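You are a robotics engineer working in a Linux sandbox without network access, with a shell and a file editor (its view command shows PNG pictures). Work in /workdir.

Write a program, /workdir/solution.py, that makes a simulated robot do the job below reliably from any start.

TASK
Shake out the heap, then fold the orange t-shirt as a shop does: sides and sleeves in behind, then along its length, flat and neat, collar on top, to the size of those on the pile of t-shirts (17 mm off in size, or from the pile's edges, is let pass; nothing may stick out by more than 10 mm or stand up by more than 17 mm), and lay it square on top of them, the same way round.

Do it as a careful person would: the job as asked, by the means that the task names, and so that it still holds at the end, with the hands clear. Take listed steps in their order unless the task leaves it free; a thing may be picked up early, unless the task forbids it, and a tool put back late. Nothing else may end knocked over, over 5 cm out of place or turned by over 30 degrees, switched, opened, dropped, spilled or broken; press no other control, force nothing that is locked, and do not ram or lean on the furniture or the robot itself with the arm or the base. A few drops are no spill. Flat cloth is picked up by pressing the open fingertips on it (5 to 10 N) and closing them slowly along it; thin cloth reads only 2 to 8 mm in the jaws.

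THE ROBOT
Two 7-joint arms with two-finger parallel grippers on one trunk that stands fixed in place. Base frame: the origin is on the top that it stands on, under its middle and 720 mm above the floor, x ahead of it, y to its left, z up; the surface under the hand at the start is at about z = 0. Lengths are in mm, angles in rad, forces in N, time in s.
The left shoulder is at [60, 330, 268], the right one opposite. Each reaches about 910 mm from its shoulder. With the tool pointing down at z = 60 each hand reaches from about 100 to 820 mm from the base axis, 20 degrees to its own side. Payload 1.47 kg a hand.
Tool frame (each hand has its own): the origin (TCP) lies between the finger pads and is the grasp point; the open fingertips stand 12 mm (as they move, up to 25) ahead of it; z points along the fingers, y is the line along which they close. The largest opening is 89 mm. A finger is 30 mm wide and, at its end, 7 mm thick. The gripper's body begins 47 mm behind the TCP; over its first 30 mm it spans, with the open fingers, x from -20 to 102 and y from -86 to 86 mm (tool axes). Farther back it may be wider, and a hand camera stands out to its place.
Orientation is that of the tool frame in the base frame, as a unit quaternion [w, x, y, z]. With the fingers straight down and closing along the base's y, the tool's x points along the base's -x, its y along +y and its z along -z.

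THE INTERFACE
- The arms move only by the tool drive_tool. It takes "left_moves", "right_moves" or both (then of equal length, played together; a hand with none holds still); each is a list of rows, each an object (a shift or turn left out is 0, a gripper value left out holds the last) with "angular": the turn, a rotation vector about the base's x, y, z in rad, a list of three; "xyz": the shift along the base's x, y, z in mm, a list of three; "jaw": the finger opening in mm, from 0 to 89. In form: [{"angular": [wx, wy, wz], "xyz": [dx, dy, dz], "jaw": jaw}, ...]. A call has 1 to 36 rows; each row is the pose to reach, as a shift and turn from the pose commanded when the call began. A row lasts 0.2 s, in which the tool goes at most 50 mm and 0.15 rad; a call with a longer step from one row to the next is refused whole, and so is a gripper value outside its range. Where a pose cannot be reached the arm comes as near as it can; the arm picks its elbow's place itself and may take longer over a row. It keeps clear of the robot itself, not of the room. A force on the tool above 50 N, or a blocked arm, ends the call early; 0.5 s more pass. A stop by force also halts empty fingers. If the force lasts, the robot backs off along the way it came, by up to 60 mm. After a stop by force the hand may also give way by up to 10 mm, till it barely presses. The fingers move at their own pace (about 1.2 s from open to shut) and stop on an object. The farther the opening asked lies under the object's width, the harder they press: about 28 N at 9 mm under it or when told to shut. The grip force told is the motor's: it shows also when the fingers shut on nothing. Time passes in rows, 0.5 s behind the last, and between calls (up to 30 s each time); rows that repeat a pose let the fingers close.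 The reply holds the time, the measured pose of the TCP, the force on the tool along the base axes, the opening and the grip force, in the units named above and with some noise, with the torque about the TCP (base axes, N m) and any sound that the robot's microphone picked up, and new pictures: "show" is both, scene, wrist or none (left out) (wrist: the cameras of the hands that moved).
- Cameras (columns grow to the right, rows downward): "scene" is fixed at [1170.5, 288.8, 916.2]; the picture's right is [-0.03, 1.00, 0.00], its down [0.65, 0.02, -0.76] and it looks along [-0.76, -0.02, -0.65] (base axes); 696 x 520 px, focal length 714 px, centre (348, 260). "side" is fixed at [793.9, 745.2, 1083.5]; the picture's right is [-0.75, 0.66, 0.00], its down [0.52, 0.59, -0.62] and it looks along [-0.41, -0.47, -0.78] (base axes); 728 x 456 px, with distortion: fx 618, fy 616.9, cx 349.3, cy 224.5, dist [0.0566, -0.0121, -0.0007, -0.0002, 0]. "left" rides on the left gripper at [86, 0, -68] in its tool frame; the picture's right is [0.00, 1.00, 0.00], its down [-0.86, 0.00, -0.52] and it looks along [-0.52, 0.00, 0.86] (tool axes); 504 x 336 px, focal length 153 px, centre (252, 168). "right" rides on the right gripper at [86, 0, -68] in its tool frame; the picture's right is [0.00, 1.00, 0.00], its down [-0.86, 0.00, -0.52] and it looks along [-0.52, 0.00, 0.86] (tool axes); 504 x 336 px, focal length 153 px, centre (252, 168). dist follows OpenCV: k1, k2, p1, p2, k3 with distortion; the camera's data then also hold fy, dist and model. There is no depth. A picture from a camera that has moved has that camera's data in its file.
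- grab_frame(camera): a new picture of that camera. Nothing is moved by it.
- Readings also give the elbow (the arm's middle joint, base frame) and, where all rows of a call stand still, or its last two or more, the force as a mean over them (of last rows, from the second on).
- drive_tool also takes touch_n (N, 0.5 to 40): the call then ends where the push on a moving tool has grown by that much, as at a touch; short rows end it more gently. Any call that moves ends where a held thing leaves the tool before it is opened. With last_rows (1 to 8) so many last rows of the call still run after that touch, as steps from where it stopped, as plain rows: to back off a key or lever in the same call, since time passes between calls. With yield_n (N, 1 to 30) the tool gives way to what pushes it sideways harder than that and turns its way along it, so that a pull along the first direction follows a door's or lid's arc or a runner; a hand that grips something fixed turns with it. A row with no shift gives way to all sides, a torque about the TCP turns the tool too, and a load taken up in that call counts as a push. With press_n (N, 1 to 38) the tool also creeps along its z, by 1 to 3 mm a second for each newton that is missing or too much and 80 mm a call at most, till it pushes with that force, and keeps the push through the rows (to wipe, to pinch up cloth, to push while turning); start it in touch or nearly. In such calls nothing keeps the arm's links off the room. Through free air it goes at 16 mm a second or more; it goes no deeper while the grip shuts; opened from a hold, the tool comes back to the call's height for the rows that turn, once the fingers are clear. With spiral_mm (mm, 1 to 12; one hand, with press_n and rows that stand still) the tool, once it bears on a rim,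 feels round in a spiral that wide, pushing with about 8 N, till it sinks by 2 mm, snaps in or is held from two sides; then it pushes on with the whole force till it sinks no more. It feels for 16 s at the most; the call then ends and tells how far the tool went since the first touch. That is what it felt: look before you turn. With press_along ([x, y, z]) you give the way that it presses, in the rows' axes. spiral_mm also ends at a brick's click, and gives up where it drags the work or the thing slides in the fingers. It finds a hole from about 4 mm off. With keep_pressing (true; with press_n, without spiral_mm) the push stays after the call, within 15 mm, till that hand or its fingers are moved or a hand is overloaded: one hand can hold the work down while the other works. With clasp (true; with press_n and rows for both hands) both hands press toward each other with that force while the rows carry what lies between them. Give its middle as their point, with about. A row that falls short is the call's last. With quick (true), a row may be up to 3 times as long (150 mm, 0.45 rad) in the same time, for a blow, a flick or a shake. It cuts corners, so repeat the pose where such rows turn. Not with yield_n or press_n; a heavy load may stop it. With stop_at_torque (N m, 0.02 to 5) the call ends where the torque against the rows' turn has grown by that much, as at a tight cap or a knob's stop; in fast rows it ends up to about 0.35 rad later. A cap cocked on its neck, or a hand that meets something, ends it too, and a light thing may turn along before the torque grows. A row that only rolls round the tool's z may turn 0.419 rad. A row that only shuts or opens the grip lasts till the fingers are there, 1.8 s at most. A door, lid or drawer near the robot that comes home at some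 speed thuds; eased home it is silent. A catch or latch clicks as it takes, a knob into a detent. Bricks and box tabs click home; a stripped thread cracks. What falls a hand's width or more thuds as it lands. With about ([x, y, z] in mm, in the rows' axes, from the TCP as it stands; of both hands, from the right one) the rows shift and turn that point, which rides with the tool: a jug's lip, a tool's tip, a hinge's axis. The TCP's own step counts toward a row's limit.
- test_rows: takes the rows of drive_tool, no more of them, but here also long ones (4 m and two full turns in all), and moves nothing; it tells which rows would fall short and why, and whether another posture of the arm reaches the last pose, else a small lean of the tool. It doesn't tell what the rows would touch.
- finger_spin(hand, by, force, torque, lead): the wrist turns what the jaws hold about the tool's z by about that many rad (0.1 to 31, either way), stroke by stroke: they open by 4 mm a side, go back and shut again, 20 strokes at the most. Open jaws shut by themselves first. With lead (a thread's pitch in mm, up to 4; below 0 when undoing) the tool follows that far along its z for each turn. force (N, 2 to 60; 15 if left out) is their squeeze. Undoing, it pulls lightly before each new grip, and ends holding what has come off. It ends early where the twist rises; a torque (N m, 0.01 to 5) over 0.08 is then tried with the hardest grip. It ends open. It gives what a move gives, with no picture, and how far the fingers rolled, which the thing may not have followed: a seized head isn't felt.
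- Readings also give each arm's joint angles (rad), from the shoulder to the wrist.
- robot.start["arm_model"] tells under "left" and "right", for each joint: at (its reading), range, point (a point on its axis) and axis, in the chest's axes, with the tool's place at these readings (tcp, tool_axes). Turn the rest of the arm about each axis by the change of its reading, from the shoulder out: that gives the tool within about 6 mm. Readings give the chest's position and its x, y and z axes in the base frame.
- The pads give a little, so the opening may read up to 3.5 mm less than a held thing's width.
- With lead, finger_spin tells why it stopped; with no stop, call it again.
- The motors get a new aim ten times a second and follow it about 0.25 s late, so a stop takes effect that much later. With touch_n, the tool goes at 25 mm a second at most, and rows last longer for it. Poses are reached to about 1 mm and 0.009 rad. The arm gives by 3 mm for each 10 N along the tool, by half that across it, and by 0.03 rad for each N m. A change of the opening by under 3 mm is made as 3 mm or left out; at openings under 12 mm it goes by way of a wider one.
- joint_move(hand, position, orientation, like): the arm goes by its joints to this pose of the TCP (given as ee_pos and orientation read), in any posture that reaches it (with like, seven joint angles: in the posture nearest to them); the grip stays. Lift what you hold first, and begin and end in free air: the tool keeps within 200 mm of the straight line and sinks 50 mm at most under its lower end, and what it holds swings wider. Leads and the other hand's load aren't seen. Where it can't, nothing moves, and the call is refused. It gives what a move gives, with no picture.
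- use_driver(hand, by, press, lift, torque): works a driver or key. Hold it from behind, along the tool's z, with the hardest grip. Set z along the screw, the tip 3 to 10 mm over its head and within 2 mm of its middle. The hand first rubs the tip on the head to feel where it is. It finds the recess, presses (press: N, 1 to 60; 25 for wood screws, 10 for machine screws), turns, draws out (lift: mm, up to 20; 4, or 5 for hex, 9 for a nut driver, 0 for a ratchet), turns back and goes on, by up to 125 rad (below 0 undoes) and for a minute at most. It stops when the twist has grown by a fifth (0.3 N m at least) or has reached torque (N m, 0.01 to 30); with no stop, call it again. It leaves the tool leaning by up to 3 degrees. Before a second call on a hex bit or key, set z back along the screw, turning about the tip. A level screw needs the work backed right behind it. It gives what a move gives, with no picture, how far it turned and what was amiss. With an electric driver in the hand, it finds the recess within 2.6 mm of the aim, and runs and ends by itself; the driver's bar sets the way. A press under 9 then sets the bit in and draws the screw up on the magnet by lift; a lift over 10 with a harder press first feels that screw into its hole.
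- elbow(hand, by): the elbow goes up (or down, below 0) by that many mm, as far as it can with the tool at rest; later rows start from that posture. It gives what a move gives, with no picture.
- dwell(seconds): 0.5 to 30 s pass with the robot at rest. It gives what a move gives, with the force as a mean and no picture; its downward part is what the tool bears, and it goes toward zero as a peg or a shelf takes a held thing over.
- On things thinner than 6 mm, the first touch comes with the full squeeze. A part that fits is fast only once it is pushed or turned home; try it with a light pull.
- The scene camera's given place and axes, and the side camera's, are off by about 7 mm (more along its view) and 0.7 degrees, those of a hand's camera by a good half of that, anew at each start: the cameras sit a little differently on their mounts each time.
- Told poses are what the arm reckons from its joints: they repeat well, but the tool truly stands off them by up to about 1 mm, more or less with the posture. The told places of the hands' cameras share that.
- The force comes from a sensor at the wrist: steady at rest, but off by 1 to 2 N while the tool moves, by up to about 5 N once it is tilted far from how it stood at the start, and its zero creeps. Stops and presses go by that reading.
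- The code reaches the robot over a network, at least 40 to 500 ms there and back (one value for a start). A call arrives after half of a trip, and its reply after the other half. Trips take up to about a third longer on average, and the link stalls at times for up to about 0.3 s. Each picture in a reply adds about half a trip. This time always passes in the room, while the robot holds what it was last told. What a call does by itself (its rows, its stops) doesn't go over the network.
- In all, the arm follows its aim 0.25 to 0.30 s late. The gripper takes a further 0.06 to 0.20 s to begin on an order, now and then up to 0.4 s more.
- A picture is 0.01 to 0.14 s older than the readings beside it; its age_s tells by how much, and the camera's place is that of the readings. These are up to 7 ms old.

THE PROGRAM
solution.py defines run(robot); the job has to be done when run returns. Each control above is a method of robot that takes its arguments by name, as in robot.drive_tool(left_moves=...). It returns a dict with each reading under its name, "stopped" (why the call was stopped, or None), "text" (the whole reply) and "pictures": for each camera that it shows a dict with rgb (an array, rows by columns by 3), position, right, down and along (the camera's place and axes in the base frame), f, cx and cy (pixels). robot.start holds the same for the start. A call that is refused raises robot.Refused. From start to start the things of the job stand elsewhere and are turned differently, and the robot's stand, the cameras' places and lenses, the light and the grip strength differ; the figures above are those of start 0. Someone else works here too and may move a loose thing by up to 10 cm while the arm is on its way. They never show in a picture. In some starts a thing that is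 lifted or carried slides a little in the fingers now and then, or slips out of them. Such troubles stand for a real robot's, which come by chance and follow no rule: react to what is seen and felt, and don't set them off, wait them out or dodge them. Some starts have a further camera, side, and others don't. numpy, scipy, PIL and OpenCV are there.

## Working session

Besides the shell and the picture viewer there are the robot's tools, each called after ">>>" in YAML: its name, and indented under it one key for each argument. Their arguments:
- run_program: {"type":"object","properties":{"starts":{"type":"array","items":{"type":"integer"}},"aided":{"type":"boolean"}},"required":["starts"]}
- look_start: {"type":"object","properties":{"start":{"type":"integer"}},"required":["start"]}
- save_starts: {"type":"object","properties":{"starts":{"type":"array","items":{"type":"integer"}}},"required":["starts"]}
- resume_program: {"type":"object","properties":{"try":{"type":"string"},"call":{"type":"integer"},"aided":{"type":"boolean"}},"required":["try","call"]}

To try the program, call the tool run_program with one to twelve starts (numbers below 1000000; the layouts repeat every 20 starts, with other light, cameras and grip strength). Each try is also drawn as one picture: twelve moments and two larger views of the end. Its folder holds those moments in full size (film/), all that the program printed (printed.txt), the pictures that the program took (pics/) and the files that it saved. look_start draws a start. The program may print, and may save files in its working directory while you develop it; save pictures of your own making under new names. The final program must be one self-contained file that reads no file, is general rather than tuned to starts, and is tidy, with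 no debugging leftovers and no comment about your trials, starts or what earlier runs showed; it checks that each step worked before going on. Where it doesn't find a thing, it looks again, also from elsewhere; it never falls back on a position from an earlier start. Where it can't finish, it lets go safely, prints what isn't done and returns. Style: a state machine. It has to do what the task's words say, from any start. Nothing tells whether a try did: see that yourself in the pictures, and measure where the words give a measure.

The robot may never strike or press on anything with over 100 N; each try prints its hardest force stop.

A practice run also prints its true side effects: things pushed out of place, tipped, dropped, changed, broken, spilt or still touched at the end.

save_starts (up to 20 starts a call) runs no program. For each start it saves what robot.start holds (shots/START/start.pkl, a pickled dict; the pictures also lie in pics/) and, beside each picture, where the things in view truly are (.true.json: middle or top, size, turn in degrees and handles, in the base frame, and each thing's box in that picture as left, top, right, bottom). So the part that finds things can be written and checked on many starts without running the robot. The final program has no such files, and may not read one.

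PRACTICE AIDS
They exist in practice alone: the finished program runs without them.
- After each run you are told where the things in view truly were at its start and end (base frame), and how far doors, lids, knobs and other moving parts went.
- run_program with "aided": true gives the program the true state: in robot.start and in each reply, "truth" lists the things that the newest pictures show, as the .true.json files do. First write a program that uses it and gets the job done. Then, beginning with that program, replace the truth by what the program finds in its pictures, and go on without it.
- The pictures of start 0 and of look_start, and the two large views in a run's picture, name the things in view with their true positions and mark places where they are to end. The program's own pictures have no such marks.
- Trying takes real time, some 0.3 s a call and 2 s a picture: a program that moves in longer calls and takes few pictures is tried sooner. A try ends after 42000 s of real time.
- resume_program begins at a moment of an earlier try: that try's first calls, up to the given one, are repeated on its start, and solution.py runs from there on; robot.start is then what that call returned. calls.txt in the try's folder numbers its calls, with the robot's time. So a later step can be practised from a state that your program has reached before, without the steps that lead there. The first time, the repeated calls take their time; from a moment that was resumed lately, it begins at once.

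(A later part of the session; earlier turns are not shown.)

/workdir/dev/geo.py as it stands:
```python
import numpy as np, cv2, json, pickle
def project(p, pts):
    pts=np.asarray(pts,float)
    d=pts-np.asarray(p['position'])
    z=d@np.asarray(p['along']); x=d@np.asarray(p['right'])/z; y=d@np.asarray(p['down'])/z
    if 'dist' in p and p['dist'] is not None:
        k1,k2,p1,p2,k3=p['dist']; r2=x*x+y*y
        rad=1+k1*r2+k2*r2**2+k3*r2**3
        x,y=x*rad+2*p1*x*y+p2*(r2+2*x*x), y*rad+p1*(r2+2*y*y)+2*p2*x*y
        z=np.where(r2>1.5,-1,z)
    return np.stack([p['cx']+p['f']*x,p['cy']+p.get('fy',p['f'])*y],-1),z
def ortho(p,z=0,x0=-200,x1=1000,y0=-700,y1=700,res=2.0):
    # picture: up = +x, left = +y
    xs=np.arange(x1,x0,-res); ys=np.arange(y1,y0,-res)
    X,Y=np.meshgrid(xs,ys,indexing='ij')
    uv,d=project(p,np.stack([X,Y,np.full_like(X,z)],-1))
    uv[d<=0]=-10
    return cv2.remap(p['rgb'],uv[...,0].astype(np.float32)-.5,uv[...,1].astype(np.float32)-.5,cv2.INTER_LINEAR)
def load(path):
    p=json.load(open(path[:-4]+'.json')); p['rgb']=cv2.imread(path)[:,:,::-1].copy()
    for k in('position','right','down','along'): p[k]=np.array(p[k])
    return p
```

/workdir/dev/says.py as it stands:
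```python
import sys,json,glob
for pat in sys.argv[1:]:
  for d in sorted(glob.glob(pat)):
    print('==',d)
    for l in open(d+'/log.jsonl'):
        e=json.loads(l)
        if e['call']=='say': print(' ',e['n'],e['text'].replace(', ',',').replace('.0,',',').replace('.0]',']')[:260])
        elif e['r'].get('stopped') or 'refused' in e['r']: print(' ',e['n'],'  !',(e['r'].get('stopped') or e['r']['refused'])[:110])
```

```bash
cd /workdir; cat src/f_shape.py; cat dev/x5.py dev/xtra.py dev/xlib.py dev/build.sh; cat /tmp/ch.py
```

```text
# ---------------------------------------------------------------- the shirt's shape

BODY_WIDTH, BODY_LENGTH = 318.0, 440.0
FOLDED_WIDTH = 184.0
SLEEVE_TIP = np.array([322.0, 225.0])
PRINT_STATION = 290.0    # from the hem to the middle of the print
SIDES = (1, -1)          # to the left and to the right of a frame


def sharp_corners(patch, arm=30.0, step=3.0):
    """The points at which the outline turns outward sharply."""
    ring = ndimage.gaussian_filter1d(patch.outline.astype(float), 1.5, axis=0, mode="wrap")
    along = np.concatenate([[0], np.cumsum(length(np.diff(ring, axis=0)))])
    ring = np.stack([np.interp(np.arange(0, along[-1], step), along, part) for part in ring.T], 1)
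    count = int(arm / step)
    turn = wrap(heading(np.roll(ring, -count, 0) - ring) - heading(ring - np.roll(ring, count, 0)))
    turn *= np.sign(turn.sum())
    return ring[(turn == ndimage.maximum_filter1d(turn, 2 * count + 1, mode="wrap")) & (turn > 0.6)]


def way_in(patch, tip):
    """The heading from a tip into the cloth."""
    near = patch.chart.points[patch.mask]
    return heading(near[length(near - tip) < 45].mean(0) - tip)


def tip_pairs(patch):
    """Pairs of tips that lie far apart, the farthest first."""
    hull = cv2.convexHull(patch.outline.astype(np.float32))[:, 0].astype(float)
    pairs = []
    for a, b in sorted(itertools.combinations(hull, 2), key=lambda pair: -length(pair[0] - pair[1])):
        if all(min(length(a - c) + length(b - d), length(a - d) + length(b - c)) > 90 for c, d in pairs):
            pairs.append((a, b))
    return np.array(pairs[:4])


def grid(aheads, lefts):
    return np.stack(np.meshgrid(aheads, lefts), -1).reshape(-1, 2)


def find_hems(patch):
    """Straight edges as long as the hem with square corners, the likeliest first, as frames that point into the cloth."""
    found = []
    for a, b in itertools.permutations(sharp_corners(patch), 2):
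        half = length(b - a) / 2
        frame = Frame((a + b) / 2, heading(left_of(b - a)))
        across, along = np.linspace(12 - half, half - 12, 24), np.arange(10, 150, 10.0)
        edge = np.nan_to_num(patch.extent(frame, across, 0, -1), nan=50)
        offset, slope = fit_line(across, edge)
        if not 0.8 < 2 * half / BODY_WIDTH < 1.1 or abs(offset) > 30 or abs(slope) > 0.2:
            continue
        frame = Frame(frame.world([offset, 0]), frame.angle - np.arctan(slope))
        filled, before = (patch.covers(frame.world(grid(ahead, across))).mean() for ahead in (along + 4, [-16.0]))
        beside = [patch.covers(frame.world(grid(along, [side * (half + 18)]))).mean() for side in SIDES]
        crooked = np.percentile(np.abs(edge - offset - slope * across), 85) / 40 + abs(offset) / 100
        likeness = filled - before - crooked - 0.3 * min(beside) - 0.15 * max(beside) - abs(2 * half / BODY_WIDTH - 0.98)
        if likeness > 0.55:
            found.append((likeness, frame))
    return [frame for _, frame in sorted(found, key=lambda hem: -hem[0])]


def lies_face_up(patch, hem):
    """Whether the print shows at its place above the hem; on a yoke that lies folded over, it is nearer."""
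    reach = np.nanmedian(patch.extent(hem, np.linspace(-110, 110, 23), 0, 1))
    place = hem.world(grid(PRINT_STATION + np.arange(-55, -15, 2.0), np.arange(-60, 61, 2.0)))
    return reach > PRINT_STATION - 13 and patch.chart.read(patch.print_mask, place).mean() > 0.02


def end_points(patch, frame, lefts, sign):
    """The points of the outline at the frame's front (1) or back (-1) end at these distances to its left."""
    points = np.array([[np.median(patch.extent(frame, left + np.array([-8, 0, 8]), 0, sign)), left] for left in lefts])
    if not np.isfinite(points).all():
        raise Setback("the edge to be taken is not to be seen")
    return points


def hem_grips(patch, frame, inset=20.0):
    """Points on the hem, a finger's width from its left and right ends, in the frame."""
    ends = [np.nanmedian(patch.extent(frame, [22, 30, 38], 1, side)) - side * inset for side in SIDES]
    return end_points(patch, frame, ends, -1)


@dataclass
class Body(Frame):
    """The shirt lying lengthwise; the origin is the middle of the hem and ahead is toward the collar."""
    width: float = BODY_WIDTH
    reach: float = BODY_LENGTH


def with_ends(patch, frame, width):
    """The body along this frame's axis, from the hem to the points of the neck."""
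    back = np.nanmedian(patch.extent(frame, np.linspace(-75, 75, 15), 0, -1))
    front = np.nanpercentile(patch.extent(frame, np.linspace(-65, 65, 27), 0, 1), 90)
    if not np.isfinite(front - back):
        raise Setback("the shirt does not lie where it was laid")
    return Body(frame.world([back, 0]), frame.angle, width, front - back)


def neck_middle(patch, frame):
    """How far to the frame's left the outline looks most like the neck with the sloping shoulders beside it."""
    offsets, middles = np.arange(-120, 121, 3.0), np.arange(-45, 46, 3.0)
    top = np.nan_to_num(patch.extent(frame, np.arange(-165, 166, 3.0), 0, 1))
    shape = np.where(np.abs(offsets) < 50, 14 * (offsets / 50) ** 2 - 14, 0.5 * (50 - np.abs(offsets)))
    rest = np.lib.stride_tricks.sliding_window_view(top, len(offsets)) - shape
    slopes, levels = np.polyfit(offsets, rest.T, 1)
    misfit = np.abs(rest - levels[:, None] - slopes[:, None] * offsets).mean(1)
    return middles[np.argmin(misfit + 0.035 * np.abs(middles))]


def fit_body(patch, frame):
    """The open shirt; its axis runs from the middle of the hem to the middle of the neck."""
    across = np.linspace(-130, 130, 27)
    body = with_ends(patch, frame, BODY_WIDTH)
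    left, right = (np.median(np.nan_to_num(patch.extent(body, [25, 35, 45], 1, side))) for side in SIDES)
    hem = Frame(body.world([0, (left + right) / 2]), body.angle - fit_line(across, patch.extent(body, across, 0, -1))[1])
    return with_ends(patch, Frame(hem.origin, hem.angle + neck_middle(patch, hem) / BODY_LENGTH), left - right)


def fit_strip(patch, frame, sides):
    """The shirt with these sides folded in; its axis runs half the folded width from their edges."""
    stations, width, sides = np.linspace(30, 380, 26), FOLDED_WIDTH, np.array(sides)
    for _ in range(2):
        offsets, slopes = np.transpose([fit_line(stations, patch.extent(frame, stations, 1, side)) for side in sides])
        if len(sides) == 2:
            width = sides @ (offsets + slopes * stations.mean())
        frame = Frame(frame.world([0, np.mean(offsets - sides * width / 2)]), frame.angle + np.arctan(slopes.mean()))
    return with_ends(patch, frame, width)


def flap_grips(patch, body, side):
    """Where one side of the shirt still lies out: for the hem's corner and for the sleeve, if they do,
    the points at which it may be taken (in the body's frame) and what each choice costs."""
    stations = np.arange(0, body.reach + 30, 3.0)
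    out = ndimage.median_filter(np.nan_to_num(side * patch.extent(body, stations, 1, side)), 7, mode="nearest")
    upper = stations > 0.55 * body.reach
    tip = stations[upper & (out > out[upper].max() - 5)].mean()
    parts = []
    for choices in (np.array([30, 55, 85, 120]), tip + np.array([10, -10, 28, -28, 46, -46, 64])):
        reach = np.interp(choices, stations, out)
        grips = [(np.array([station, side * far]), 0.6 * max(reach.max() - far - 10, 0) + 0.15 * abs(station - choices[0]))
                 for station, far in zip(choices, reach) if far > FOLDED_WIDTH / 2 + 28]
        parts += [grips] if grips else []
    return parts


def body_lies_open(body, slack):
    return abs(body.width / BODY_WIDTH - 1) < 2 * slack and abs(body.reach / BODY_LENGTH - 1) < slack


def has_moved(patch, view):
    """Whether the view shows bare table where a thing was seen to lie."""
    bare = view.sample(view.table, view.project(at_height(patch.chart.points, patch.z))) > 0.5
    return patch.chart.opened(bare & patch.chart.shrunk(patch.mask, 9), 2).sum() * patch.chart.step ** 2 > 1200


def moved_along(frame, before, after):
    """Where a frame on the shirt has got to when the shirt has been shifted and turned as a whole."""
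    points = before.chart.points[before.mask][::37] - before.centre
    move = max((Frame(after.centre, turn) for turn in np.arange(-0.8, 0.8, 0.02)),
               key=lambda move: after.covers(move.world(points)).sum())
    return replace(frame, origin=move.world(frame.origin - before.centre), angle=frame.angle + move.angle)
# diagnostics only: more pictures, truth in the log
SHOW={'on':None}
_drive=Hands.drive
def _d(s,rows,**o):
    if SHOW['on'] and not o.get('press_n'): o['show']=SHOW['on']
    return _drive(s,rows,**o)
Hands.drive=_d
_snap=Eyes.snap; SNAPS=[]
def _s(s,hand): SNAPS.append(hand); return _snap(s,hand)
Eyes.snap=_s
_take=Handling.take
def _t(s,plan,*a):
    try: _take(s,plan,*a)
    finally: s.hands.robot.say('JAWS',[s.hands.width(h) for h in plan.keys])
    for h in s.keys: s.hands.robot.grab_frame(camera=h)
Handling.take=_t
def _shown(name,cls,what):
    f=getattr(cls,name)
    def g(s,*a):
        old=SHOW['on']; SHOW['on']=old or what
        try: return f(s,*a)
        finally: SHOW['on']=old
    setattr(cls,name,g)
_shown('fold_over',Handling,'wrist')
_carry=Handling.carry
def _c(s,first,last,paces):
    if last!=8: return _carry(s,first,last,paces)
    SHOW['on']='both'
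    try: return _carry(s,first,last,paces)
    finally: SHOW['on']=None
Handling.carry=_c
_rel=Handling.release
def _r(s): s.hands.robot.say('RELEASE jaws',[s.hands.width(h) for h in s.keys]); return _rel(s)
Handling.release=_r
_look=Job.look_at_shirt
def _l(s,*a,**k):
    p=_look(s,*a,**k); z=k.get('z',3); hand=SNAPS[-2]; s.hands.robot._hand=hand
    t=getattr(s.hands.robot,'_truth',None)
    if t:
        F=s.pile if z>40 else s.body or s.laid
        if F is not None: report(s,f'z{z:.0f}',F,t)
    return p
Job.look_at_shirt=_l
_w=Logged._w
def _w2(s,name,k,r):
    for t in r.get('truth') or []:
        if t['name'].startswith('orange'): s._truth=t
    _w(s,name,k,r)
Logged._w=_w2; Logged._truth=None
_sq=square_up
_stack_jobs=stack_jobs
_check=Job.check
def _ch(s):
    r=_check(s); s.eyes.sidestep(s.hands.robot._hand); return r
Job.check=_ch
_plf=Places.plan_length_fold
def _p(s,*a):
    r=_plf(s,*a); print('drag',r[0]); return r
Places.plan_length_fold=_p
def falls_short(self, keys):
    """Asks the robot whether it could follow these tracks from where it is; its objection, if it has one."""
    tracks = np.array(list(keys.values()))
    counts = np.maximum(steps_between(tracks, 110.0, 0.5), 1)
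    rows = {}
    for hand, own in zip(keys, subdivide(tracks, counts)[:, 1:37]):
        origin, facing = self.pose(hand)
        rows[hand + "_moves"] = [{"xyz": (position - origin).tolist(), "angular": rotation_vectors(turn @ facing.T).tolist(),
                                  "jaw": float(jaw)} for position, turn, jaw in zip(*tool_poses(self.planner.arms[hand], own), own[:, 7])]
    try:
        text = self.robot.test_rows(**rows)["text"]
    except self.robot.Refused:
        return None
    return text if "would fall short" in text else None

def sidestep(self, hand, mm=90.0):
    """One more view of the same, from a little to that side on which there is most room."""
    arm, (position, turn) = self.planner.arms[hand], self.hands.pose(hand)
    shifts = at_height(mm * direction(heading(turn[:, 1]) + np.array([0, 1, 0.25, 0.75, -0.25, -0.75]) * np.pi), 0)
    postures, miss = arm.step(np.tile(self.hands.joints(hand), (len(shifts), 1)), position + shifts, turn, 6)
    margins, balls = self.planner.clearance(hand, postures)
    idle = other_hand(hand)
    gaps = self.planner.between_arms({hand: balls, idle: self.planner.arms[idle].balls(self.hands.joints(idle))})
    best = np.argmax(np.min([margins.min(-1), gaps, COMFORT - 10 * np.floor(miss)], 0))
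    self.hands.drive({hand: [{"xyz": (shifts[best] * share).tolist()} for share in (0.5, 1, 1, 1)]})
    return self.snap(hand)

Hands.falls_short=falls_short; Eyes.sidestep=sidestep
# ======== experiment helpers
def truth_of(job,cams=('scene','left','right')):
    for c in cams:
        r=job.hands.robot.grab_frame(camera=c)
        for t in r.get('truth') or []:
            if t['name'].startswith('orange'): return t
def report(job,tag,F,t=None):
    t=t or truth_of(job)
    if t is None: job.hands.robot.say('TRUE',tag,'none'); return None
    P=np.array(t['own_corners']+[t['neck']],float); L=np.column_stack([F.local(P),P[:,2]])
    L=np.vstack([L[:2][np.argsort(-L[:2,1])],L[2:4][np.argsort(-L[2:4,1])],L[4:]])
    job.hands.robot.say('TRUE',tag,np.round(L).astype(int).tolist(),'top',t['top_z'],'open',t['lies_open']); return L
def true_body(t):
    P=np.array(t['own_corners'],float)[:,:2]; o=P[:2].mean(0); n=np.array(t['neck'],float)[:2]
    return Body(o,heading(n-o),length(P[0]-P[1]),length(n-o)+20)
def true_tips(t,F):
    L=F.local(np.array(t['own_corners'],float)[2:]); return dict(zip(SIDES,L[np.argsort(-L[:,1])]))
#!/bin/sh
# build.sh out [extra files]
out=$1; shift
cat /workdir/dev/head.py /workdir/src/?_*.py /workdir/dev/logwrap.py /workdir/dev/whyhook.py /workdir/dev/trace.py "$@" > $out
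exec(open('/workdir/dev/replay.py').read())
RoomP=Room
exec(open('/workdir/dev/study.py').read().split("exec(source('abc'))")[1].split('W,L,FW')[0]); RoomT=Room; Room=RoomP
def setup(s):
    if isinstance(s,str):
        R=Run(s); P=R.P; room=P.room; V=[v for h,v in R.V][::-1]; p=find_shirt(V,room.table,R.pile,[400,0],600,step=3.); pts=room.chart.points
        room.find_clutter(V,room.chart.grown(p.covers(pts),50)|(R.pile.distance(pts)<50)|(P.foot_distance(pts)<50)); return P
    l=LAY[s]; P=Planner(pickle.load(open(f'shots/{s}/start.pkl','rb'))); P.room=RoomT(l); P.room.clutter_distance=lambda p:500+0*p[...,0]
    P.pile=Box(np.array(l['pile'])*1.,np.radians(l['pyaw']+90),np.array([235.,198]),42)
    P.room.table=Box(P.room.F.world([-600,-400]),l['ang'],np.array([1200,800.])); P.room.rack=Box(P.room.F.world([-531-400+25,357]),l['ang'],np.array([800,714.])); return P
def chain(P,F):
    pl=Places(P); t=time.time(); F=Body(F.origin,F.angle,318,432)
    for side in SIDES:
        G=[(np.array([a,side*159.]),np.array([c,side*d])) for a in(30,55,85,120) for c,d in((325,215),(305,205),(345,200))]
        p,n=P.best_of_many([flap_tracks(F,g) for g in G],np.array([.15*(g[0][0]-30)+.6*(215-abs(g[1][1])) for g in G])); print('   side',side,n,why(P,p))
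    d,p=pl.plan_length_fold(F,grid([0.],[66.,-66])); print('   half',d,why(P,p))
    jobs,c=pl._after_folding(F,432,d); p,n=P.best_plan(jobs,orders=[HANDS]); print('   stack',round(c),why(P,p),np.round([k[-4,4] for k in p.keys.values()],2),f'{time.time()-t:.0f}s',flush=True)
if __name__=='__main__':
  for s in sys.argv[1:]:
    P=setup(int(s) if s.isdigit() else s); t=time.time(); places,cost=Places(P).for_folding(); i=np.argmin(cost); F=Frame(places.origin[i],places.angle[i])
    print('==',s,np.round(F.origin),round(np.degrees(F.angle)),'cost',round(cost[i]),f'{time.time()-t:.0f}s'); chain(P,F)
```

```bash
cd /workdir; ls runs view | head -150; diff src_v012/g_paths.py src/g_paths.py
```

```text
runs:
002_start2
003_start2
003_start7
004_start2
005_start1
005_start10
005_start11
005_start12
005_start2
005_start22
005_start27
005_start5
005_start6
005_start7
005_start8
005_start9
006_start0
006_start1
006_start13
006_start14
006_start2
006_start3
006_start4
006_start7
007_start0
007_start1
007_start10
007_start11
007_start12
007_start13
007_start2
007_start4
007_start5
007_start6
007_start8
007_start9
008_start1
009_start9
010_start21
010_start22
010_start27
010_start28
010_start29
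010_start30
010_start31
010_start35
010_start36
010_start39
010_start42
010_start47
011_start102
011_start107
011_start25
011_start33
011_start48
011_start49
011_start51
011_start55
011_start62
011_start67
011_start82
011_start87
012_start25
012_start26
012_start30
012_start33
012_start39
012_start48
012_start49
012_start51
012_start55
012_start62
012_start67
012_start87
013_start0
013_start14
013_start26
013_start3
013_start33
013_start37
013_start4
013_start49
013_start51
013_start55
013_start62
013_start67
014_start49
015_start62
016_start49

view:
000_right.png
010_right.png
a.jpg
a.png
b.jpg
b.png
ends.png
lay.png
scenes0.jpg
scenes1.jpg
top.jpg
6d5
< FOLD_ALLOWANCE = 6.0     # the cloth that the rounding of a fold takes up
9,11c8,11
< DRAGS = (0.0, 70.0, 140.0, 200.0)
< SHOULDER_GRIPS = (150.0, 128.0)
< HEM_SHORT = 16.0         # the hem is laid this far short of the neck's points, level with the shoulders
---
> DRAGS = (0.0, 70.0, 140.0, 200.0, 250.0)
> # a fold springs back, so these are laid that much beyond where they are to lie
> CORNER_LEAD, SLEEVE_LEAD, HEM_LEAD = 12.0, 14.0, 8.0
> PACKET_INSET = 25.0      # from the packet's sides to the middle of the fingers
16,17c16,17
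<     """How an edge is taken or let go. The jaws meet at depth inside it; the open hand comes down with its
<     middle at start and first slides on by tuck. With a lean, the outer finger is the lower one."""
---
>     """How an edge is taken or let go. The jaws meet at depth inside it; the open hand comes down with its middle
>     at start, first slides on by tuck, and goes up by rise as it shuts. With a lean, the outer finger is the lower one."""
23a24
>     rise: float = 0.0
28c29,32
<         return [key(down[..., :2], base + HOVER, inward, self.lean / 2, 0.0, 1.0, self.opening), down, slid, shut]
---
>         return [key(down[..., :2], base + HOVER, inward, self.lean / 2, 0.0, 1.0, self.opening), down, slid, raised(shut, self.rise)]
> 
>     def deeper(self, by):
>         return replace(self, opening=self.opening + by, start=self.start + by / 2, depth=self.depth + by)
38,40c42,43
< TAKE_CUFF = Pinch(30, 4, 17, 2.5)
< TAKE_STRIP = Pinch(42, 10, 28, 1, 0.1)
< TAKE_PACKET = Pinch(50, 12, 30, 0, 0.25)
---
> TAKE_STRIP = Pinch(42, 10, 28, 1, 0.1, rise=2)
> TAKE_PACKET = Pinch(54, 13, 35, 0, 0.2, rise=6)
42,65c45,63
< DROP_EDGE = Pinch(28, 6, 24, 0, 0.45, 6)
< DROP_CUFF = Pinch(26, -1, 17, 0, 0.45, 6)
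< DROP_STRIP = Pinch(30, 8, 28, 0, 0.45, 6)
< DROP_PACKET = Pinch(40, 0, 30, 0, 0.45, 20)
< 
< 
< def fold_track(take, drop, edge, line, base, drawn=None, over=0.0):
<     """An edge is taken, drawn out to where it would lie if all were flat, and folded over about a point of the line."""
<     inward, drawn = heading(line - edge), edge if drawn is None else drawn
<     ahead, flap = direction(inward), length(line - drawn)[..., None]
<     height = 0.9 * (flap[..., 0] + over - take.depth) + 5
<     return track(*take.keys(edge, inward), key(drawn + take.depth * ahead, 12 + length(drawn - edge) / 7, inward),
<                  key(line + over * ahead, height, inward, free=np.clip(height / 150, 0, 1)),
<                  *drop.release_keys(line + (flap - FOLD_ALLOWANCE) * ahead, inward + np.pi, inward, base))
< 
< 
< def hang_tracks(take, drop, edges, inwards, toward, goals, trailing, hang, lead, base=0.0, way=0):
<     """Lifts cloth by one grip, or by two (the left hand's first), till it hangs, and lays it down again so that
<     it trails from the goals. One hand lays it the other side up, and turns by way whole turns more than it must."""
<     if len(edges) == 2:
<         before, after = (wrap(heading(pair[0] - pair[1]) - np.pi / 2) for pair in (edges, goals))
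<         turn = after - before
<     else:
<         turn = wrap(trailing + np.pi - inwards[0]) + 2 * np.pi * way
---
> DROP_HEM = Pinch(28, 6, 24, 0, 0.5, 10)
> DROP_FLAP = Pinch(28, 4, 24, 0, 0.7, 16)
> DROP_STRIP = Pinch(28, 2, 28, 0, 0.7, 20)
> DROP_PACKET = Pinch(28, -6, 35, 3, 0.6, 30)
> 
> 
> def fold_track(take, drop, edge, goal, base, drawn=None):
>     """An edge is taken, first drawn out if so asked, and folded over to the goal."""
>     inward, drawn = heading(goal - edge), edge if drawn is None else drawn
>     height = 0.9 * (length(goal - drawn) / 2 - take.depth) + 8
>     return track(*take.keys(edge, inward), key(drawn + take.depth * direction(inward), 12 + length(drawn - edge) / 7, inward),
>                  key((drawn + goal) / 2, height, inward, free=np.clip(height / 150, 0, 1)),
>                  *drop.release_keys(goal, inward + np.pi, inward, base))
> 
> 
> def hang_tracks(take, drop, edges, inwards, toward, goals, trailing, hang, lead, base=0.0):
>     """Lifts cloth by two grips (the left hand's first) till it hangs, and lays it down again so that it trails from the goals."""
>     before, after = (wrap(heading(pair[0] - pair[1]) - np.pi / 2) for pair in (edges, goals))
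>     turn = after - before
81c79
< def tips_tracks(tips, inwards, place, span=TIPS_SPAN):
---
> def tips_tracks(tips, inwards, place):
83c81
<     goals = place.world([TIPS_HANG, span / 2]), place.world([TIPS_HANG, -span / 2])
---
>     goals = place.world([TIPS_HANG, TIPS_SPAN / 2]), place.world([TIPS_HANG, -TIPS_SPAN / 2])
98c96
<     return hang_tracks(TAKE_EDGE, DROP_EDGE, grips, (inward, inward), inward,
---
>     return hang_tracks(TAKE_EDGE, DROP_HEM, grips, (inward, inward), inward,
102,112c100,107
< def shoulder_tracks(body, shoulders, back=230.0, height=260.0, drag=12.0):
<     """Lifts the shirt by these points of its shoulders, so that the sleeves fall open, and lays it down again."""
<     inward = body.angle + np.pi
<     return [track(*TAKE_EDGE.keys(body.world([a, b]), inward), key(body.world([a - TAKE_EDGE.depth - back, b]), height, inward, free=1),
<                   *DROP_EDGE.release_keys(body.world([a + drag, b]), inward, inward, 0)) for a, b in shoulders]
< 
< 
< def flap_tracks(body, edge, cuff, line, base=6.0):
<     """Folds a point of a side edge and the end of the sleeve over the line; all are given in the body's frame."""
<     return [fold_track(take, drop, body.world(point), body.world([point[0], line]), height)
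<             for take, drop, point, height in ((TAKE_EDGE, DROP_EDGE, edge, 6.0), (TAKE_CUFF, DROP_CUFF, cuff, base))]
---
> def flap_tracks(body, grips, base=6.0):
>     """Folds points of a side edge, given in the body's frame, in over the back; base is what a sleeve comes to lie on."""
>     tracks = []
>     for station, out in grips:
>         lead, under = (SLEEVE_LEAD, base) if station > BODY_LENGTH / 2 else (CORNER_LEAD, 6.0)
>         tracks.append(fold_track(TAKE_EDGE, DROP_FLAP, body.world([station, out]),
>                                  body.world([station, np.sign(out) * (FOLDED_WIDTH - lead) - out]), under))
>     return tracks
116,117c111,112
<     """Folds the two points of the hem, given in the strip's frame, up to the shoulders."""
<     return [fold_track(TAKE_STRIP, DROP_STRIP, strip.world([a, b]), strip.world([(a + reach - HEM_SHORT + FOLD_ALLOWANCE) / 2 - drag, b]),
---
>     """Draws the strip back by two points of its hem, given in its frame, and folds these up to the collar."""
>     return [fold_track(TAKE_STRIP, DROP_STRIP, strip.world([a, b]), strip.world([reach + HEM_LEAD - drag, b]),
121,127c116,128
< def stack_jobs(packet, pile, grips, inward):
<     """The ways to turn the packet over onto the pile by these grips, which are given in its frame."""
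<     jobs = []
<     for order, way in ([(grips, 0), (grips[::-1], 0)] if len(grips) == 2 else [(grips, way) for way in (0, -1, 1)]):
<         jobs.append(hang_tracks(TAKE_PACKET, DROP_PACKET, [packet.world(grip) for grip in order], [packet.angle + inward] * len(order),
<                                 packet.angle + inward, [pile.world(np.multiply(grip, [1, -1])) for grip in order],
<                                 pile.angle + inward, packet.size[0] - TAKE_PACKET.depth, 10, PILE_TOP, way))
---
> def stack_jobs(packet, pile, grips, take=TAKE_PACKET):
>     """The ways to turn the packet over onto the pile by the corners of its open end, where the fingers hold all
>     its layers together. It is set on its fold at the pile's back edge and tipped forward from there."""
>     hang, jobs = packet.size[0] - take.depth, []
>     inward, drop = packet.angle + np.pi, replace(DROP_PACKET, depth=take.depth)
>     for order in (grips, grips[::-1]):
>         jobs.append([])
>         for keys in hang_tracks(take, drop, [packet.world(grip) for grip in order], (inward, inward), inward,
>                                 [pile.world(np.multiply(grip, [1, -1])) for grip in order], pile.angle + np.pi, hang, -15, PILE_TOP):
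>             keys[..., 5:7, 4] = keys[..., 7:8, 4] * [0.3, 0.85]
>             keys[..., 6, 2] += 10
>             tipping = raised(0.38 * keys[..., 6, :] + 0.62 * keys[..., 7, :], 0.2 * hang)
>             jobs[-1].append(np.concatenate([keys[..., :7, :], tipping[..., None, :], keys[..., 7:, :]], -2))
131,135d131
< def packet_grips(size, end=-1):
<     """Where the packet is taken at its front (1) or back (-1) end, in its frame, and the way in from there."""
<     return [[end * size[0] / 2, side * (size[1] / 2 - 28)] for side in SIDES], np.pi * (end > 0)
< 
< 
145,147c141,142
<         """How far these points of the shirt lie on the pile, beyond the table, and against the robot."""
<         feet = [(arm.shoulder[:2], 66) for arm in self.planner.arms.values()] + [(np.array([5.0, 0.0]), 50)]
<         ahead, left, worst = places.ahead, places.left, -np.inf
---
>         """How far these points of the shirt lie on the pile, beyond the table, and against the robot or other things."""
>         room, ahead, left, worst = self.planner.room, places.ahead, places.left, -np.inf
150,151c145,146
<             robot = np.max([radius - length(at - centre) for centre, radius in feet], 0)
<             worst = np.maximum(worst, [-self.planner.pile.distance(at), self.planner.room.table.distance(at), robot])
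---
>             against = np.maximum(-self.planner.foot_distance(at), 20 - room.clutter_distance(at))
>             worst = np.maximum(worst, [-self.planner.pile.distance(at), room.table.distance(at), against])
154c149
<     def _shortlist(self, reach, parts, count):
---
>     def _shortlist(self, reach, parts, count, surcharge=0.0):
158c153
<         chosen, crowded = [], cost.copy()
---
>         chosen, crowded = [], cost + surcharge
168,172c163,164
<         costs = np.concatenate([cost for _, cost in batches])
<         rough = np.concatenate([self.planner.promises(tracks, orders=[HANDS], turns=turns) for tracks, _ in batches])
<         few = np.argsort(costs - rough)[:6]
<         plan, best = self.planner.best_plan([jobs[i] for i in few], costs[few], orders=[HANDS], turns=turns)
<         place = few[best] % len(places.angle)
---
>         plan, best = self.planner.best_of_many(jobs, np.concatenate([cost for _, cost in batches]), orders=[HANDS], turns=turns)
>         place = best % len(places.angle)
189c181,187
<     def for_shaking(self):
---
>     def plan_turning(self, grips, inward):
>         """Lays the shirt crosswise before the robot, from where either hand can take either corner of its hem."""
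>         places, costs = self.for_shaking(100 * np.abs(np.cos(self.all.angle)))
>         return self._choose(places, [(hem_tracks(grips[::order], inward, places, SIDES[::way]), costs)
>                                      for order in (1, -1) for way in (1, -1)], (0.0, np.pi))
> 
>     def for_shaking(self, surcharge=0.0):
195c193
<             (grid([TIPS_HANG], [-TIPS_SPAN / 2, TIPS_SPAN / 2]), 10, (0.3, 0.3, 3))], 60)
---
>             (grid([TIPS_HANG], [-TIPS_SPAN / 2, TIPS_SPAN / 2]), 10, (0.3, 0.3, 3))], 60, surcharge)
200c198
<         """Places at which the shirt can be laid out, folded and taken to the pile."""
---
>         """Places at which the shirt can be laid out, folded and turned over onto the pile."""
202c200,201
<         flap_grips = np.array([[50, half], SLEEVE_TIP])
---
>         grips = np.array([[40, half], SLEEVE_TIP])
>         carrying_turn = np.abs(wrap(self.planner.pile.angle + np.pi - self.all.angle))
206,214c205,230
<             (np.vstack([flap_grips, flap_grips * [1, -1]]), 12, (1, 1, 1)),
<             (grid([300, 360, 420], [-225, 225]), 0, (0.15, 0.15, 0.2))], 70)
<         scores = [self.planner.promises(flap_tracks(places, *flap_grips * [1, side], side * line)) for side in SIDES]
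<         scores.append(np.max([self.length_scores(places, BODY_LENGTH, drag) for drag in DRAGS], 0))
<         return places, cost - np.minimum(scores, 8).sum(0)
< 
<     def length_scores(self, strips, reach, drag):
<         """How well strips at these places are drawn back by drag, folded along their length and stacked."""
<         size = np.array([(reach + HEM_SHORT) / 2, FOLDED_WIDTH])
---
>             (np.vstack([grips, grips * [1, -1]]), 12, (1, 1, 1)),
>             (grid([300, 360, 420], [-225, 225]), 0, (0.15, 0.15, 0.2))], 70, 200 * np.maximum(carrying_turn - 1.7, 0))
>         cost -= np.minimum(np.max([self._length_promises(places, drag) for drag in DRAGS[::2]], 0), 8)
>         few = np.argsort(cost - sum(np.minimum(self.planner.promises(flap_tracks(places, grips * [1, side])), 8) for side in SIDES))[:12]
>         others = [np.array(pair) for pair in itertools.product((grips[0], [100, half]), (grips[1], [285, 195], [355, 195]))]
>         for i, side in itertools.product(few, SIDES):
>             jobs = [flap_tracks(Frame(places.origin[i], places.angle[i]), pair * [1, side]) for pair in others]
>             cost[i] -= np.clip(self.planner.best_plan(jobs, [0, 10, 10, 10, 20, 20], tries=2)[0].score, -70, 5)
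>         return Frame(places.origin[few], places.angle[few]), cost[few]
> 
>     def plan_side_fold(self, body, parts, base):
>         """The plan for folding in the parts of one side, each given by its possible grips: all at once or else one of them."""
>         parts = [[(grip, cost + 2 * max(self.planner.room.table.distance(body.world(grip)) + 25, 0)) for grip, cost in part]
>                  for part in parts]
>         for choices in (list(itertools.product(*parts)), [(choice,) for part in parts for choice in part]):
>             jobs = [flap_tracks(body, [grip for grip, _ in choice], base) for choice in choices]
>             for keys in itertools.chain(*jobs):
>                 keys[:5, 2] += PILE_TOP * (self.planner.pile.distance(keys[3, :2]) < -35)
>             plan = self.planner.best_of_many(jobs, np.array([sum(cost for _, cost in choice) for choice in choices]))[0]
>             if plan.margin >= TIGHTEST:
>                 break
>         return plan
> 
>     def _after_folding(self, strips, reach, drag):
>         """The ways to stack the packets that these strips will make, and what the packets' places cost."""
>         size = np.array([reach / 2 + 6, FOLDED_WIDTH])
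216,221c232,252
<         hems = [[0.0, side * (FOLDED_WIDTH / 2 - 20)] for side in SIDES]
<         stacking = np.max([self.planner.promises(job, orders=[HANDS])
<                            for job in stack_jobs(packet, self.planner.pile, *packet_grips(size))], 0)
<         beside = grid(np.array([0, 80, 160]) - drag, [-FOLDED_WIDTH / 2, FOLDED_WIDTH / 2])
<         return (np.minimum(self.planner.promises(hem_over_tracks(strips, hems, reach, drag)), stacking) - 0.03 * drag
<                 - np.array([1, 0.3, 1]) @ np.maximum(self._intrusions(strips, beside), 0))
---
>         grips = grid([size[0] / 2], np.array(SIDES) * (size[1] / 2 - PACKET_INSET))
>         outline = grid(np.linspace(-0.5, 0.6, 5) * size[0], [-size[1] / 2, size[1] / 2])
>         cost = 0.03 * drag + np.array([1.5, 0.7, 1]) @ np.maximum(self._intrusions(packet, outline) + 5, 0)
>         return stack_jobs(packet, self.planner.pile, grips), cost
> 
>     def _length_promises(self, strips, drag):
>         jobs, cost = self._after_folding(strips, BODY_LENGTH, drag)
>         hems = grid([0.0], np.array(SIDES) * (FOLDED_WIDTH / 2 - 24))
>         return np.minimum(self.planner.promises(hem_over_tracks(strips, hems, BODY_LENGTH, drag)),
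>                           np.max([self.planner.promises(job, orders=[HANDS]) for job in jobs], 0)) - cost
> 
>     def plan_length_fold(self, strip, hems):
>         """How far the strip is best drawn back so that it can be folded and then stacked, and the plan for the fold."""
>         options = []
>         for drag in DRAGS:
>             jobs, cost = self._after_folding(strip, strip.reach, drag)
>             plan = self.planner.best_plan([hem_over_tracks(strip, hems, strip.reach, drag)], tries=2)[0]
>             if plan.margin >= TIGHTEST:
>                 cost -= self.planner.best_plan(jobs, tries=3, orders=[HANDS])[0].score
>             options.append((plan.score - cost - 1e3 * (plan.margin < TIGHTEST), drag, plan))
>         return max(options, key=lambda option: option[0])[1:]
```

```bash
cd /workdir; cat dev/strip.py; python3 dev/says.py 'runs/012_start5[15]' | cut -c1-220 | tail -70; python3 dev/strip.py view/a.png 400 1.3 -4: runs/012_start51 runs/012_start55 runs/012_start49 runs/012_start62
```

```text
"""strip.py out.png size res first run... : overhead view at each LOOK"""
import sys,glob,json,os; sys.path.insert(0,'/workdir/dev')
import numpy as np,cv2
from geo import project
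def picfiles(d):
    """call number -> picture files"""
    files=sorted(glob.glob(d+'/pics/*.png')); groups={}
    for f in files: groups.setdefault(os.path.basename(f)[:3],[]).append(f)
    E=[json.loads(l) for l in open(d+'/log.jsonl')]; calls=[e for e in E if e['call']!='say' and e['r'].get('pics')]
    return E,{e['n']:g for e,g in zip(calls,groups.values())}
def load(f):
    p=json.load(open(f[:-4]+'.json')); p['rgb']=cv2.imread(f); return p
def top(p,c,size,res,z=3,ang=0):
    t=(np.arange(int(size/res))+.5)*res-size/2; A,B=np.meshgrid(-t,-t,indexing='ij'); ca,sa=np.cos(ang),np.sin(ang)
    uv,zz=project(p,np.stack([c[0]+A*ca-B*sa,c[1]+A*sa+B*ca,np.full(A.shape,z)],-1)); uv=(uv-.5).astype('f')
    return cv2.remap(p['rgb'],uv,None,cv2.INTER_CUBIC)
def looks(d):
    E,F=picfiles(d); out=[]; state=''
    for e in E:
        if e['call']=='say' and e['text'].startswith('STATE'): state=e['text'].split()[1]
        if e['call']=='say' and e['text'].startswith('LOOK'):
            z=np.load(f"{d}/patch{e['n']:03d}.npz"); out.append((e['n'],state,F[e['n']-1][0],z['outline'],float(z['z'])))
    return out
if __name__=='__main__':
    out,size,res,sel=sys.argv[1],float(sys.argv[2]),float(sys.argv[3]),eval('np.s_['+sys.argv[4]+']'); rows=[]
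    for d in sys.argv[5:]:
        row=[]
        for n,state,f,o,z in looks(d)[sel]:
            c=(o.min(0)+o.max(0))/2; im=top(load(f),c,size,res,z)
            if os.environ.get('OUT'): cv2.polylines(im,[np.round(((c-o)[:,::-1]+size/2)/res).astype('i4')],True,(255,255,0),1)
            cv2.putText(im,f"{d.split('start')[-1]}:{n} {state}",(2,12),0,.45,(255,255,255),1); row.append(im)
        if row: rows.append(row)
    if os.environ.get('COLS'):
        k=int(os.environ['COLS']); a=sum(rows,[]); rows=[a[i:i+k] for i in range(0,len(a),k)]
    w=max(map(len,rows)); cv2.imwrite(out,np.vstack([np.hstack(r+[r[0]*0]*(w-len(r))) for r in rows]))
  20 STATE inspect t 36.0 real 134
  24 LOOK area 31383 print 0
  24 STATE shake_out t 43.1 real 165
  24 PLAN 8/-8 lr  from [[349,67],[547,48]] to [[85,-75],[475,-75]] lean/pitch [[0,-0,0,-0],[0,-0,0,-0]]
  28 TEST None
  35 JAWS [6.4,4.5]
  37   ! stopped in row 12 (right hand): the force on the tool changed by as much as was asked; the commanded pose now 
  41 STATE inspect t 90.4 real 2561
  47 LOOK area 86371 print 608
  47 STATE spread t 102.1 real 2615
  47 PLAN 5/118 lr  from [[123,116],[404,113]] to [[491,216],[491,-66]] lean/pitch [[0,-0.07,0.35,-0.18],[0,-0.02,0.44,-0.03]]
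  51 TEST None
  57 JAWS [3.5,3.2]
  59   ! stopped in row 7 (left hand): the force on the tool changed by as much as was asked; the commanded pose now li
  63 STATE inspect t 168.1 real 3812
  68 LOOK area 142960 print 0
  68 fit_body {'origin': [506.9,73.4],'angle': -179,'width': 323,'reach': 431.0}
  68 STATE fold_sides t 177.7 real 3856
  68 SCAN sides0
  71 TRUE sides0 [[-2,161,9],[7,-160,1],[303,147,1],[312,-174,9],[418,-1,2]] top 31.0 open 0.93
  71 SIDE 1 [((1,2),[[30,162],[279,198]]),((1,2),[[30,162],[297,196]]),((1,2),[[30,162],[315,194]]),((1,2),[[30,162],[333,188]]),((1,2),[[30,162],[351,182]]),((1,2),[[55,162],[297,196]])]
  71 JOB 1
  71 PLAN 6/3 rl  from [[480,-73],[213,-104]] to [[478,29],[210,52]] lean/pitch [[0,0,0.45,0],[0,-0.21,0.7,0]]
  74 TEST None
  80 JAWS [2.6,3.8]
  84 STATE fold_sides t 206.0 real 4510
  90 LOOK area 111053 print 0
  90 fit_strip {'origin': [511.4,78.5],'angle': -177.6,'width': 183,'reach': 432.8}
  90 SCAN sides1
  93 TRUE sides1 [[1,26,19],[8,-155,1],[307,59,23],[312,-177,9],[422,-6,2]] top 35.0 open 0.74
  93 SIDE -1 [((3,3),[[55,-156],[297,-218]]),((3,3),[[55,-156],[279,-216]]),((3,3),[[55,-156],[315,-214]]),((3,3),[[55,-156],[333,-208]]),((3,3),[[55,-156],[351,-202]])]
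  93 JOB 0
  93 PLAN 12/6 rl  from [[451,216],[207,267]] to [[454,126],[216,55]] lean/pitch [[0,0,-0.7,0],[0,0,-0.7,0]]
  96 TEST None
  103 JAWS [2.9,2.6]
  107 STATE fold_sides t 245.0 real 5212
  113 LOOK area 81619 print 0
  113 fit_strip {'origin': [516.7,81.8],'angle': -177.1,'width': 193.1,'reach': 437.8}
  113 SCAN sides2
  116 TRUE sides2 [[7,30,19],[4,-46,24],[321,76,22],[313,-23,15],[426,-4,2]] top 37.0 open 0.55
  116 STATE fold_length t 257.5 real 5263
  116 HALF variant 2 drag 0.0
  116 JOB 1
  116 PLAN -15/34 rl r:post -15@8.0 r:room -14@9.0 arms -1@8.0 from [[494,13],[488,148]] to [[127,-6],[120,129]] lean/pitch [[-0.1,0.6,0.15,0.01],[-0.1,-0.1,0.16,-0.48]]
  116 SETBACK fold_length the hands have no room to take the shirt there
  116 STATE fold_length t 257.5 real 5269
  116 HALF variant 2 drag 0.0
  116 JOB 1
  116 PLAN -15/34 rl r:post -15@8.0 r:room -14@9.0 arms -1@8.0 from [[494,13],[488,148]] to [[127,-6],[120,129]] lean/pitch [[-0.1,0.6,0.15,0.01],[-0.1,-0.1,0.16,-0.48]]
  116 SETBACK fold_length the hands have no room to take the shirt there
  116 STATE fold_length t 257.5 real 5275
  116 HALF variant 2 drag 0.0
  116 JOB 1
  116 PLAN -15/34 rl r:post -15@8.0 r:room -14@9.0 arms -1@8.0 from [[494,13],[488,148]] to [[127,-6],[120,129]] lean/pitch [[-0.1,0.6,0.15,0.01],[-0.1,-0.1,0.16,-0.48]]
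  116 SETBACK fold_length the hands have no room to take the shirt there
  116 STATE fold_length t 257.5 real 5281
  116 HALF variant 2 drag 0.0
  116 JOB 1
  116 PLAN -15/34 rl r:post -15@8.0 r:room -14@9.0 arms -1@8.0 from [[494,13],[488,148]] to [[127,-6],[120,129]] lean/pitch [[-0.1,0.6,0.15,0.01],[-0.1,-0.1,0.16,-0.48]]
  116 SETBACK fold_length the hands have no room to take the shirt there
  116 STATE fold_length t 257.5 real 5287
  116 HALF variant 2 drag 0.0
  116 JOB 1
  116 PLAN -15/34 rl r:post -15@8.0 r:room -14@9.0 arms -1@8.0 from [[494,13],[488,148]] to [[127,-6],[120,129]] lean/pitch [[-0.1,0.6,0.15,0.01],[-0.1,-0.1,0.16,-0.48]]
  116 SETBACK fold_length the hands have no room to take the shirt there
  116 STATE fold_length t 257.5 real 5294
  116 HALF variant 2 drag 0.0
  116 JOB 1
  116 PLAN -15/34 rl r:post -15@8.0 r:room -14@9.0 arms -1@8.0 from [[494,13],[488,148]] to [[127,-6],[120,129]] lean/pitch [[-0.1,0.6,0.15,0.01],[-0.1,-0.1,0.16,-0.48]]
  116 SETBACK fold_length the hands have no room to take the shirt there
```

View /workdir/view/a.png

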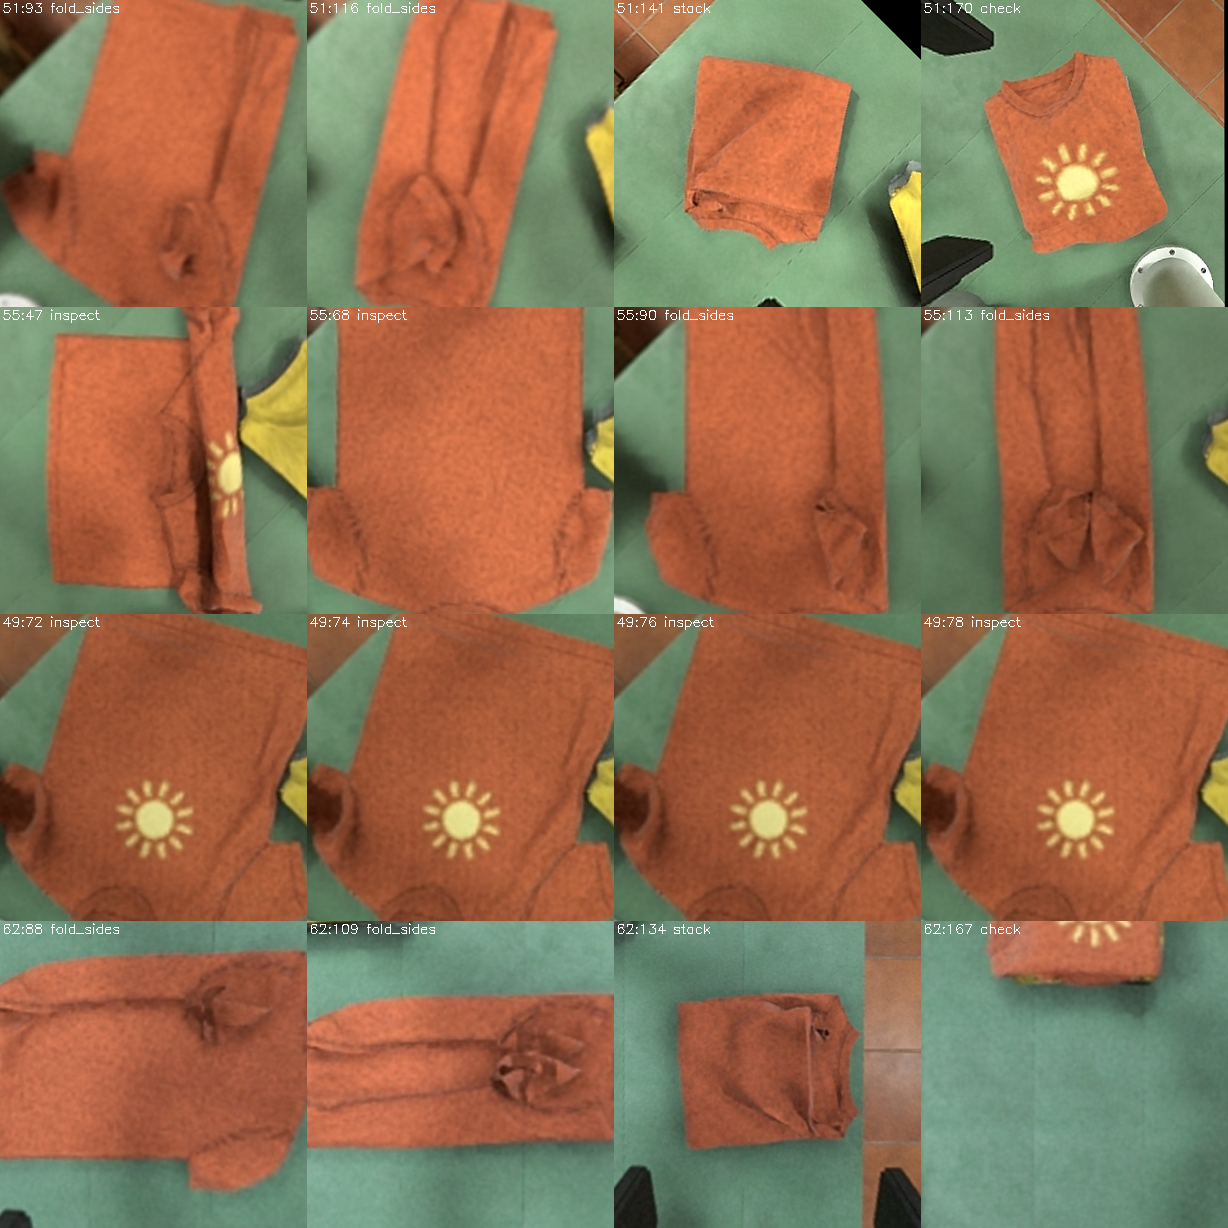

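```bash
cd /workdir; python3 dev/says.py 'runs/012_*' | grep -E "^==|runs/|STATE (stack|check)|TRUE (stack|check|end|z)|HALF|STACK" | cut -c1-170 | head -90; ls runs/012_start62 runs/012_start62/film; cat dev/seq.py | head -40
```

```text
== runs/012_start25
  115 HALF variant 0 drag 70.0
  115 HALF variant 0 drag 70.0
  115 HALF variant 0 drag 70.0
  115 HALF variant 0 drag 70.0
  115 HALF variant 0 drag 70.0
  115 HALF variant 0 drag 70.0
== runs/012_start26
  116 HALF variant 3 drag 70.0
  130 STATE stack t 309.2 real 5950
  143 STACK end 1 lean 0.45
  143 STATE stack t 328.9 real 6079
  152 STACK end 1 lean 0.45
  175 STATE check t 440.2 real 7173
  190 TRUE stacked [[17,160,2],[147,44,27],[-60,28,43],[-77,-37,89],[44,-102,52]] top 110.0 open 0.31
== runs/012_start30
  116 HALF variant 0 drag 0.0
  116 HALF variant 0 drag 0.0
  116 HALF variant 0 drag 0.0
  116 HALF variant 0 drag 0.0
  116 HALF variant 0 drag 0.0
  116 HALF variant 0 drag 0.0
== runs/012_start33
== runs/012_start39
  112 HALF variant 1 drag 70.0
  126 STATE stack t 274.8 real 6791
  138 STACK end -1 lean 0.45
  159 STATE check t 345.4 real 7688
  167 TRUE stacked [[30,106,36],[46,-55,52],[21,42,52],[47,-51,53],[111,39,42]] top 76.0 open 0.31
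== runs/012_start48
  113 HALF variant 3 drag 0.0
  113 HALF variant 3 drag 0.0
  113 HALF variant 3 drag 0.0
  113 HALF variant 3 drag 0.0
  113 HALF variant 3 drag 0.0
  113 HALF variant 3 drag 0.0
== runs/012_start49
== runs/012_start51
  119 HALF variant 1 drag 200.0
  133 STATE stack t 285.8 real 5823
  144 STACK end -1 lean 0.45
  165 STATE check t 357.7 real 7081
  173 TRUE stacked [[57,43,45],[41,-44,57],[26,-4,54],[20,-9,52],[115,10,43]] top 81.0 open 0.3
== runs/012_start55
  116 HALF variant 2 drag 0.0
  116 HALF variant 2 drag 0.0
  116 HALF variant 2 drag 0.0
  116 HALF variant 2 drag 0.0
  116 HALF variant 2 drag 0.0
  116 HALF variant 2 drag 0.0
== runs/012_start62
  112 HALF variant 0 drag 0.0
  126 STATE stack t 267.4 real 6279
  137 STACK end -1 lean 0.45
  158 STATE check t 333.5 real 7376
  170 TRUE stacked [[57,38,46],[38,-116,15],[18,15,60],[36,-57,43],[116,-10,42]] top 77.0 open 0.31
== runs/012_start67
  114 HALF variant 1 drag 0.0
  114 HALF variant 1 drag 0.0
  114 HALF variant 1 drag 0.0
  114 HALF variant 1 drag 0.0
  114 HALF variant 1 drag 0.0
  114 HALF variant 1 drag 0.0
== runs/012_start87
  111 HALF variant 2 drag 0.0
  125 STATE stack t 261.5 real 5793
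  137 STACK end -1 lean 0.45
  159 STATE check t 327.5 real 6997
  167 TRUE stacked [[63,37,43],[60,-51,45],[42,-32,61],[64,-105,45],[121,22,41]] top 83.0 open 0.31
  171 STATE check t 343.7 real 7072
  178 TRUE stacked [[63,37,43],[60,-51,45],[42,-32,61],[64,-105,45],[121,22,41]] top 83.0 open 0.31
  182 STATE check t 358.2 real 7120
  189 TRUE stacked [[63,37,43],[60,-51,45],[42,-32,61],[64,-105,45],[121,22,41]] top 83.0 open 0.31
  193 STATE check t 374.6 real 7171
  200 TRUE stacked [[63,37,43],[60,-51,45],[42,-32,61],[64,-105,45],[121,22,41]] top 83.0 open 0.31
  204 STATE check t 391.1 real 7220
  211 TRUE stacked [[63,37,43],[60,-51,45],[42,-32,61],[64,-105,45],[121,22,41]] top 83.0 open 0.31
  215 STATE check t 406.0 real 7275
  222 TRUE stacked [[63,37,43],[60,-51,45],[42,-32,61],[64,-105,45],[121,22,41]] top 83.0 open 0.31
runs/012_start62:
calls.txt
film
film.png
log.jsonl
patch024.npz
patch045.npz
patch066.npz
patch088.npz
patch109.npz
patch134.npz
patch167.npz
pics
printed.txt
solution.py

runs/012_start62/film:
00_0s.png
01_24s.png
02_52s.png
03_71s.png
04_90s.png
05_127s.png
06_173s.png
07_205s.png
08_241s.png
09_303s.png
10_328s.png
11_356s.png
"""seq.py out run first last cam [scale] [crop x0,y0,x1,y1] : the pictures of one camera between two calls"""
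import sys,os; sys.path.insert(0,'/workdir/dev')
from strip import *
def seq(d,a,b,cams,crop=None,k=1.):
    E,F=picfiles(d); out=[]
    for cam in cams:
        for n,g in F.items():
            for f in g:
                if a<=n<=b and f.endswith(cam+'.png'):
                    im=cv2.imread(f)
                    if crop: im=im[crop[1]:crop[3],crop[0]:crop[2]]
                    im=cv2.resize(im,None,fx=k,fy=k,interpolation=cv2.INTER_CUBIC); cv2.putText(im,f"{d.split('start')[-1]}:{n} {cam}",(2,12),0,.45,(255,255,255),1); out.append(im)
    return out
def sheet(ims,cols,out):
    h=max(i.shape[0] for i in ims); w=max(i.shape[1] for i in ims)
    ims=[np.pad(i,((0,h-i.shape[0]),(0,w-i.shape[1]),(0,0))) for i in ims]; ims+=[ims[0]*0]*(-len(ims)%cols)
    cv2.imwrite(out,np.vstack([np.hstack(ims[i:i+cols]) for i in range(0,len(ims),cols)]))
```

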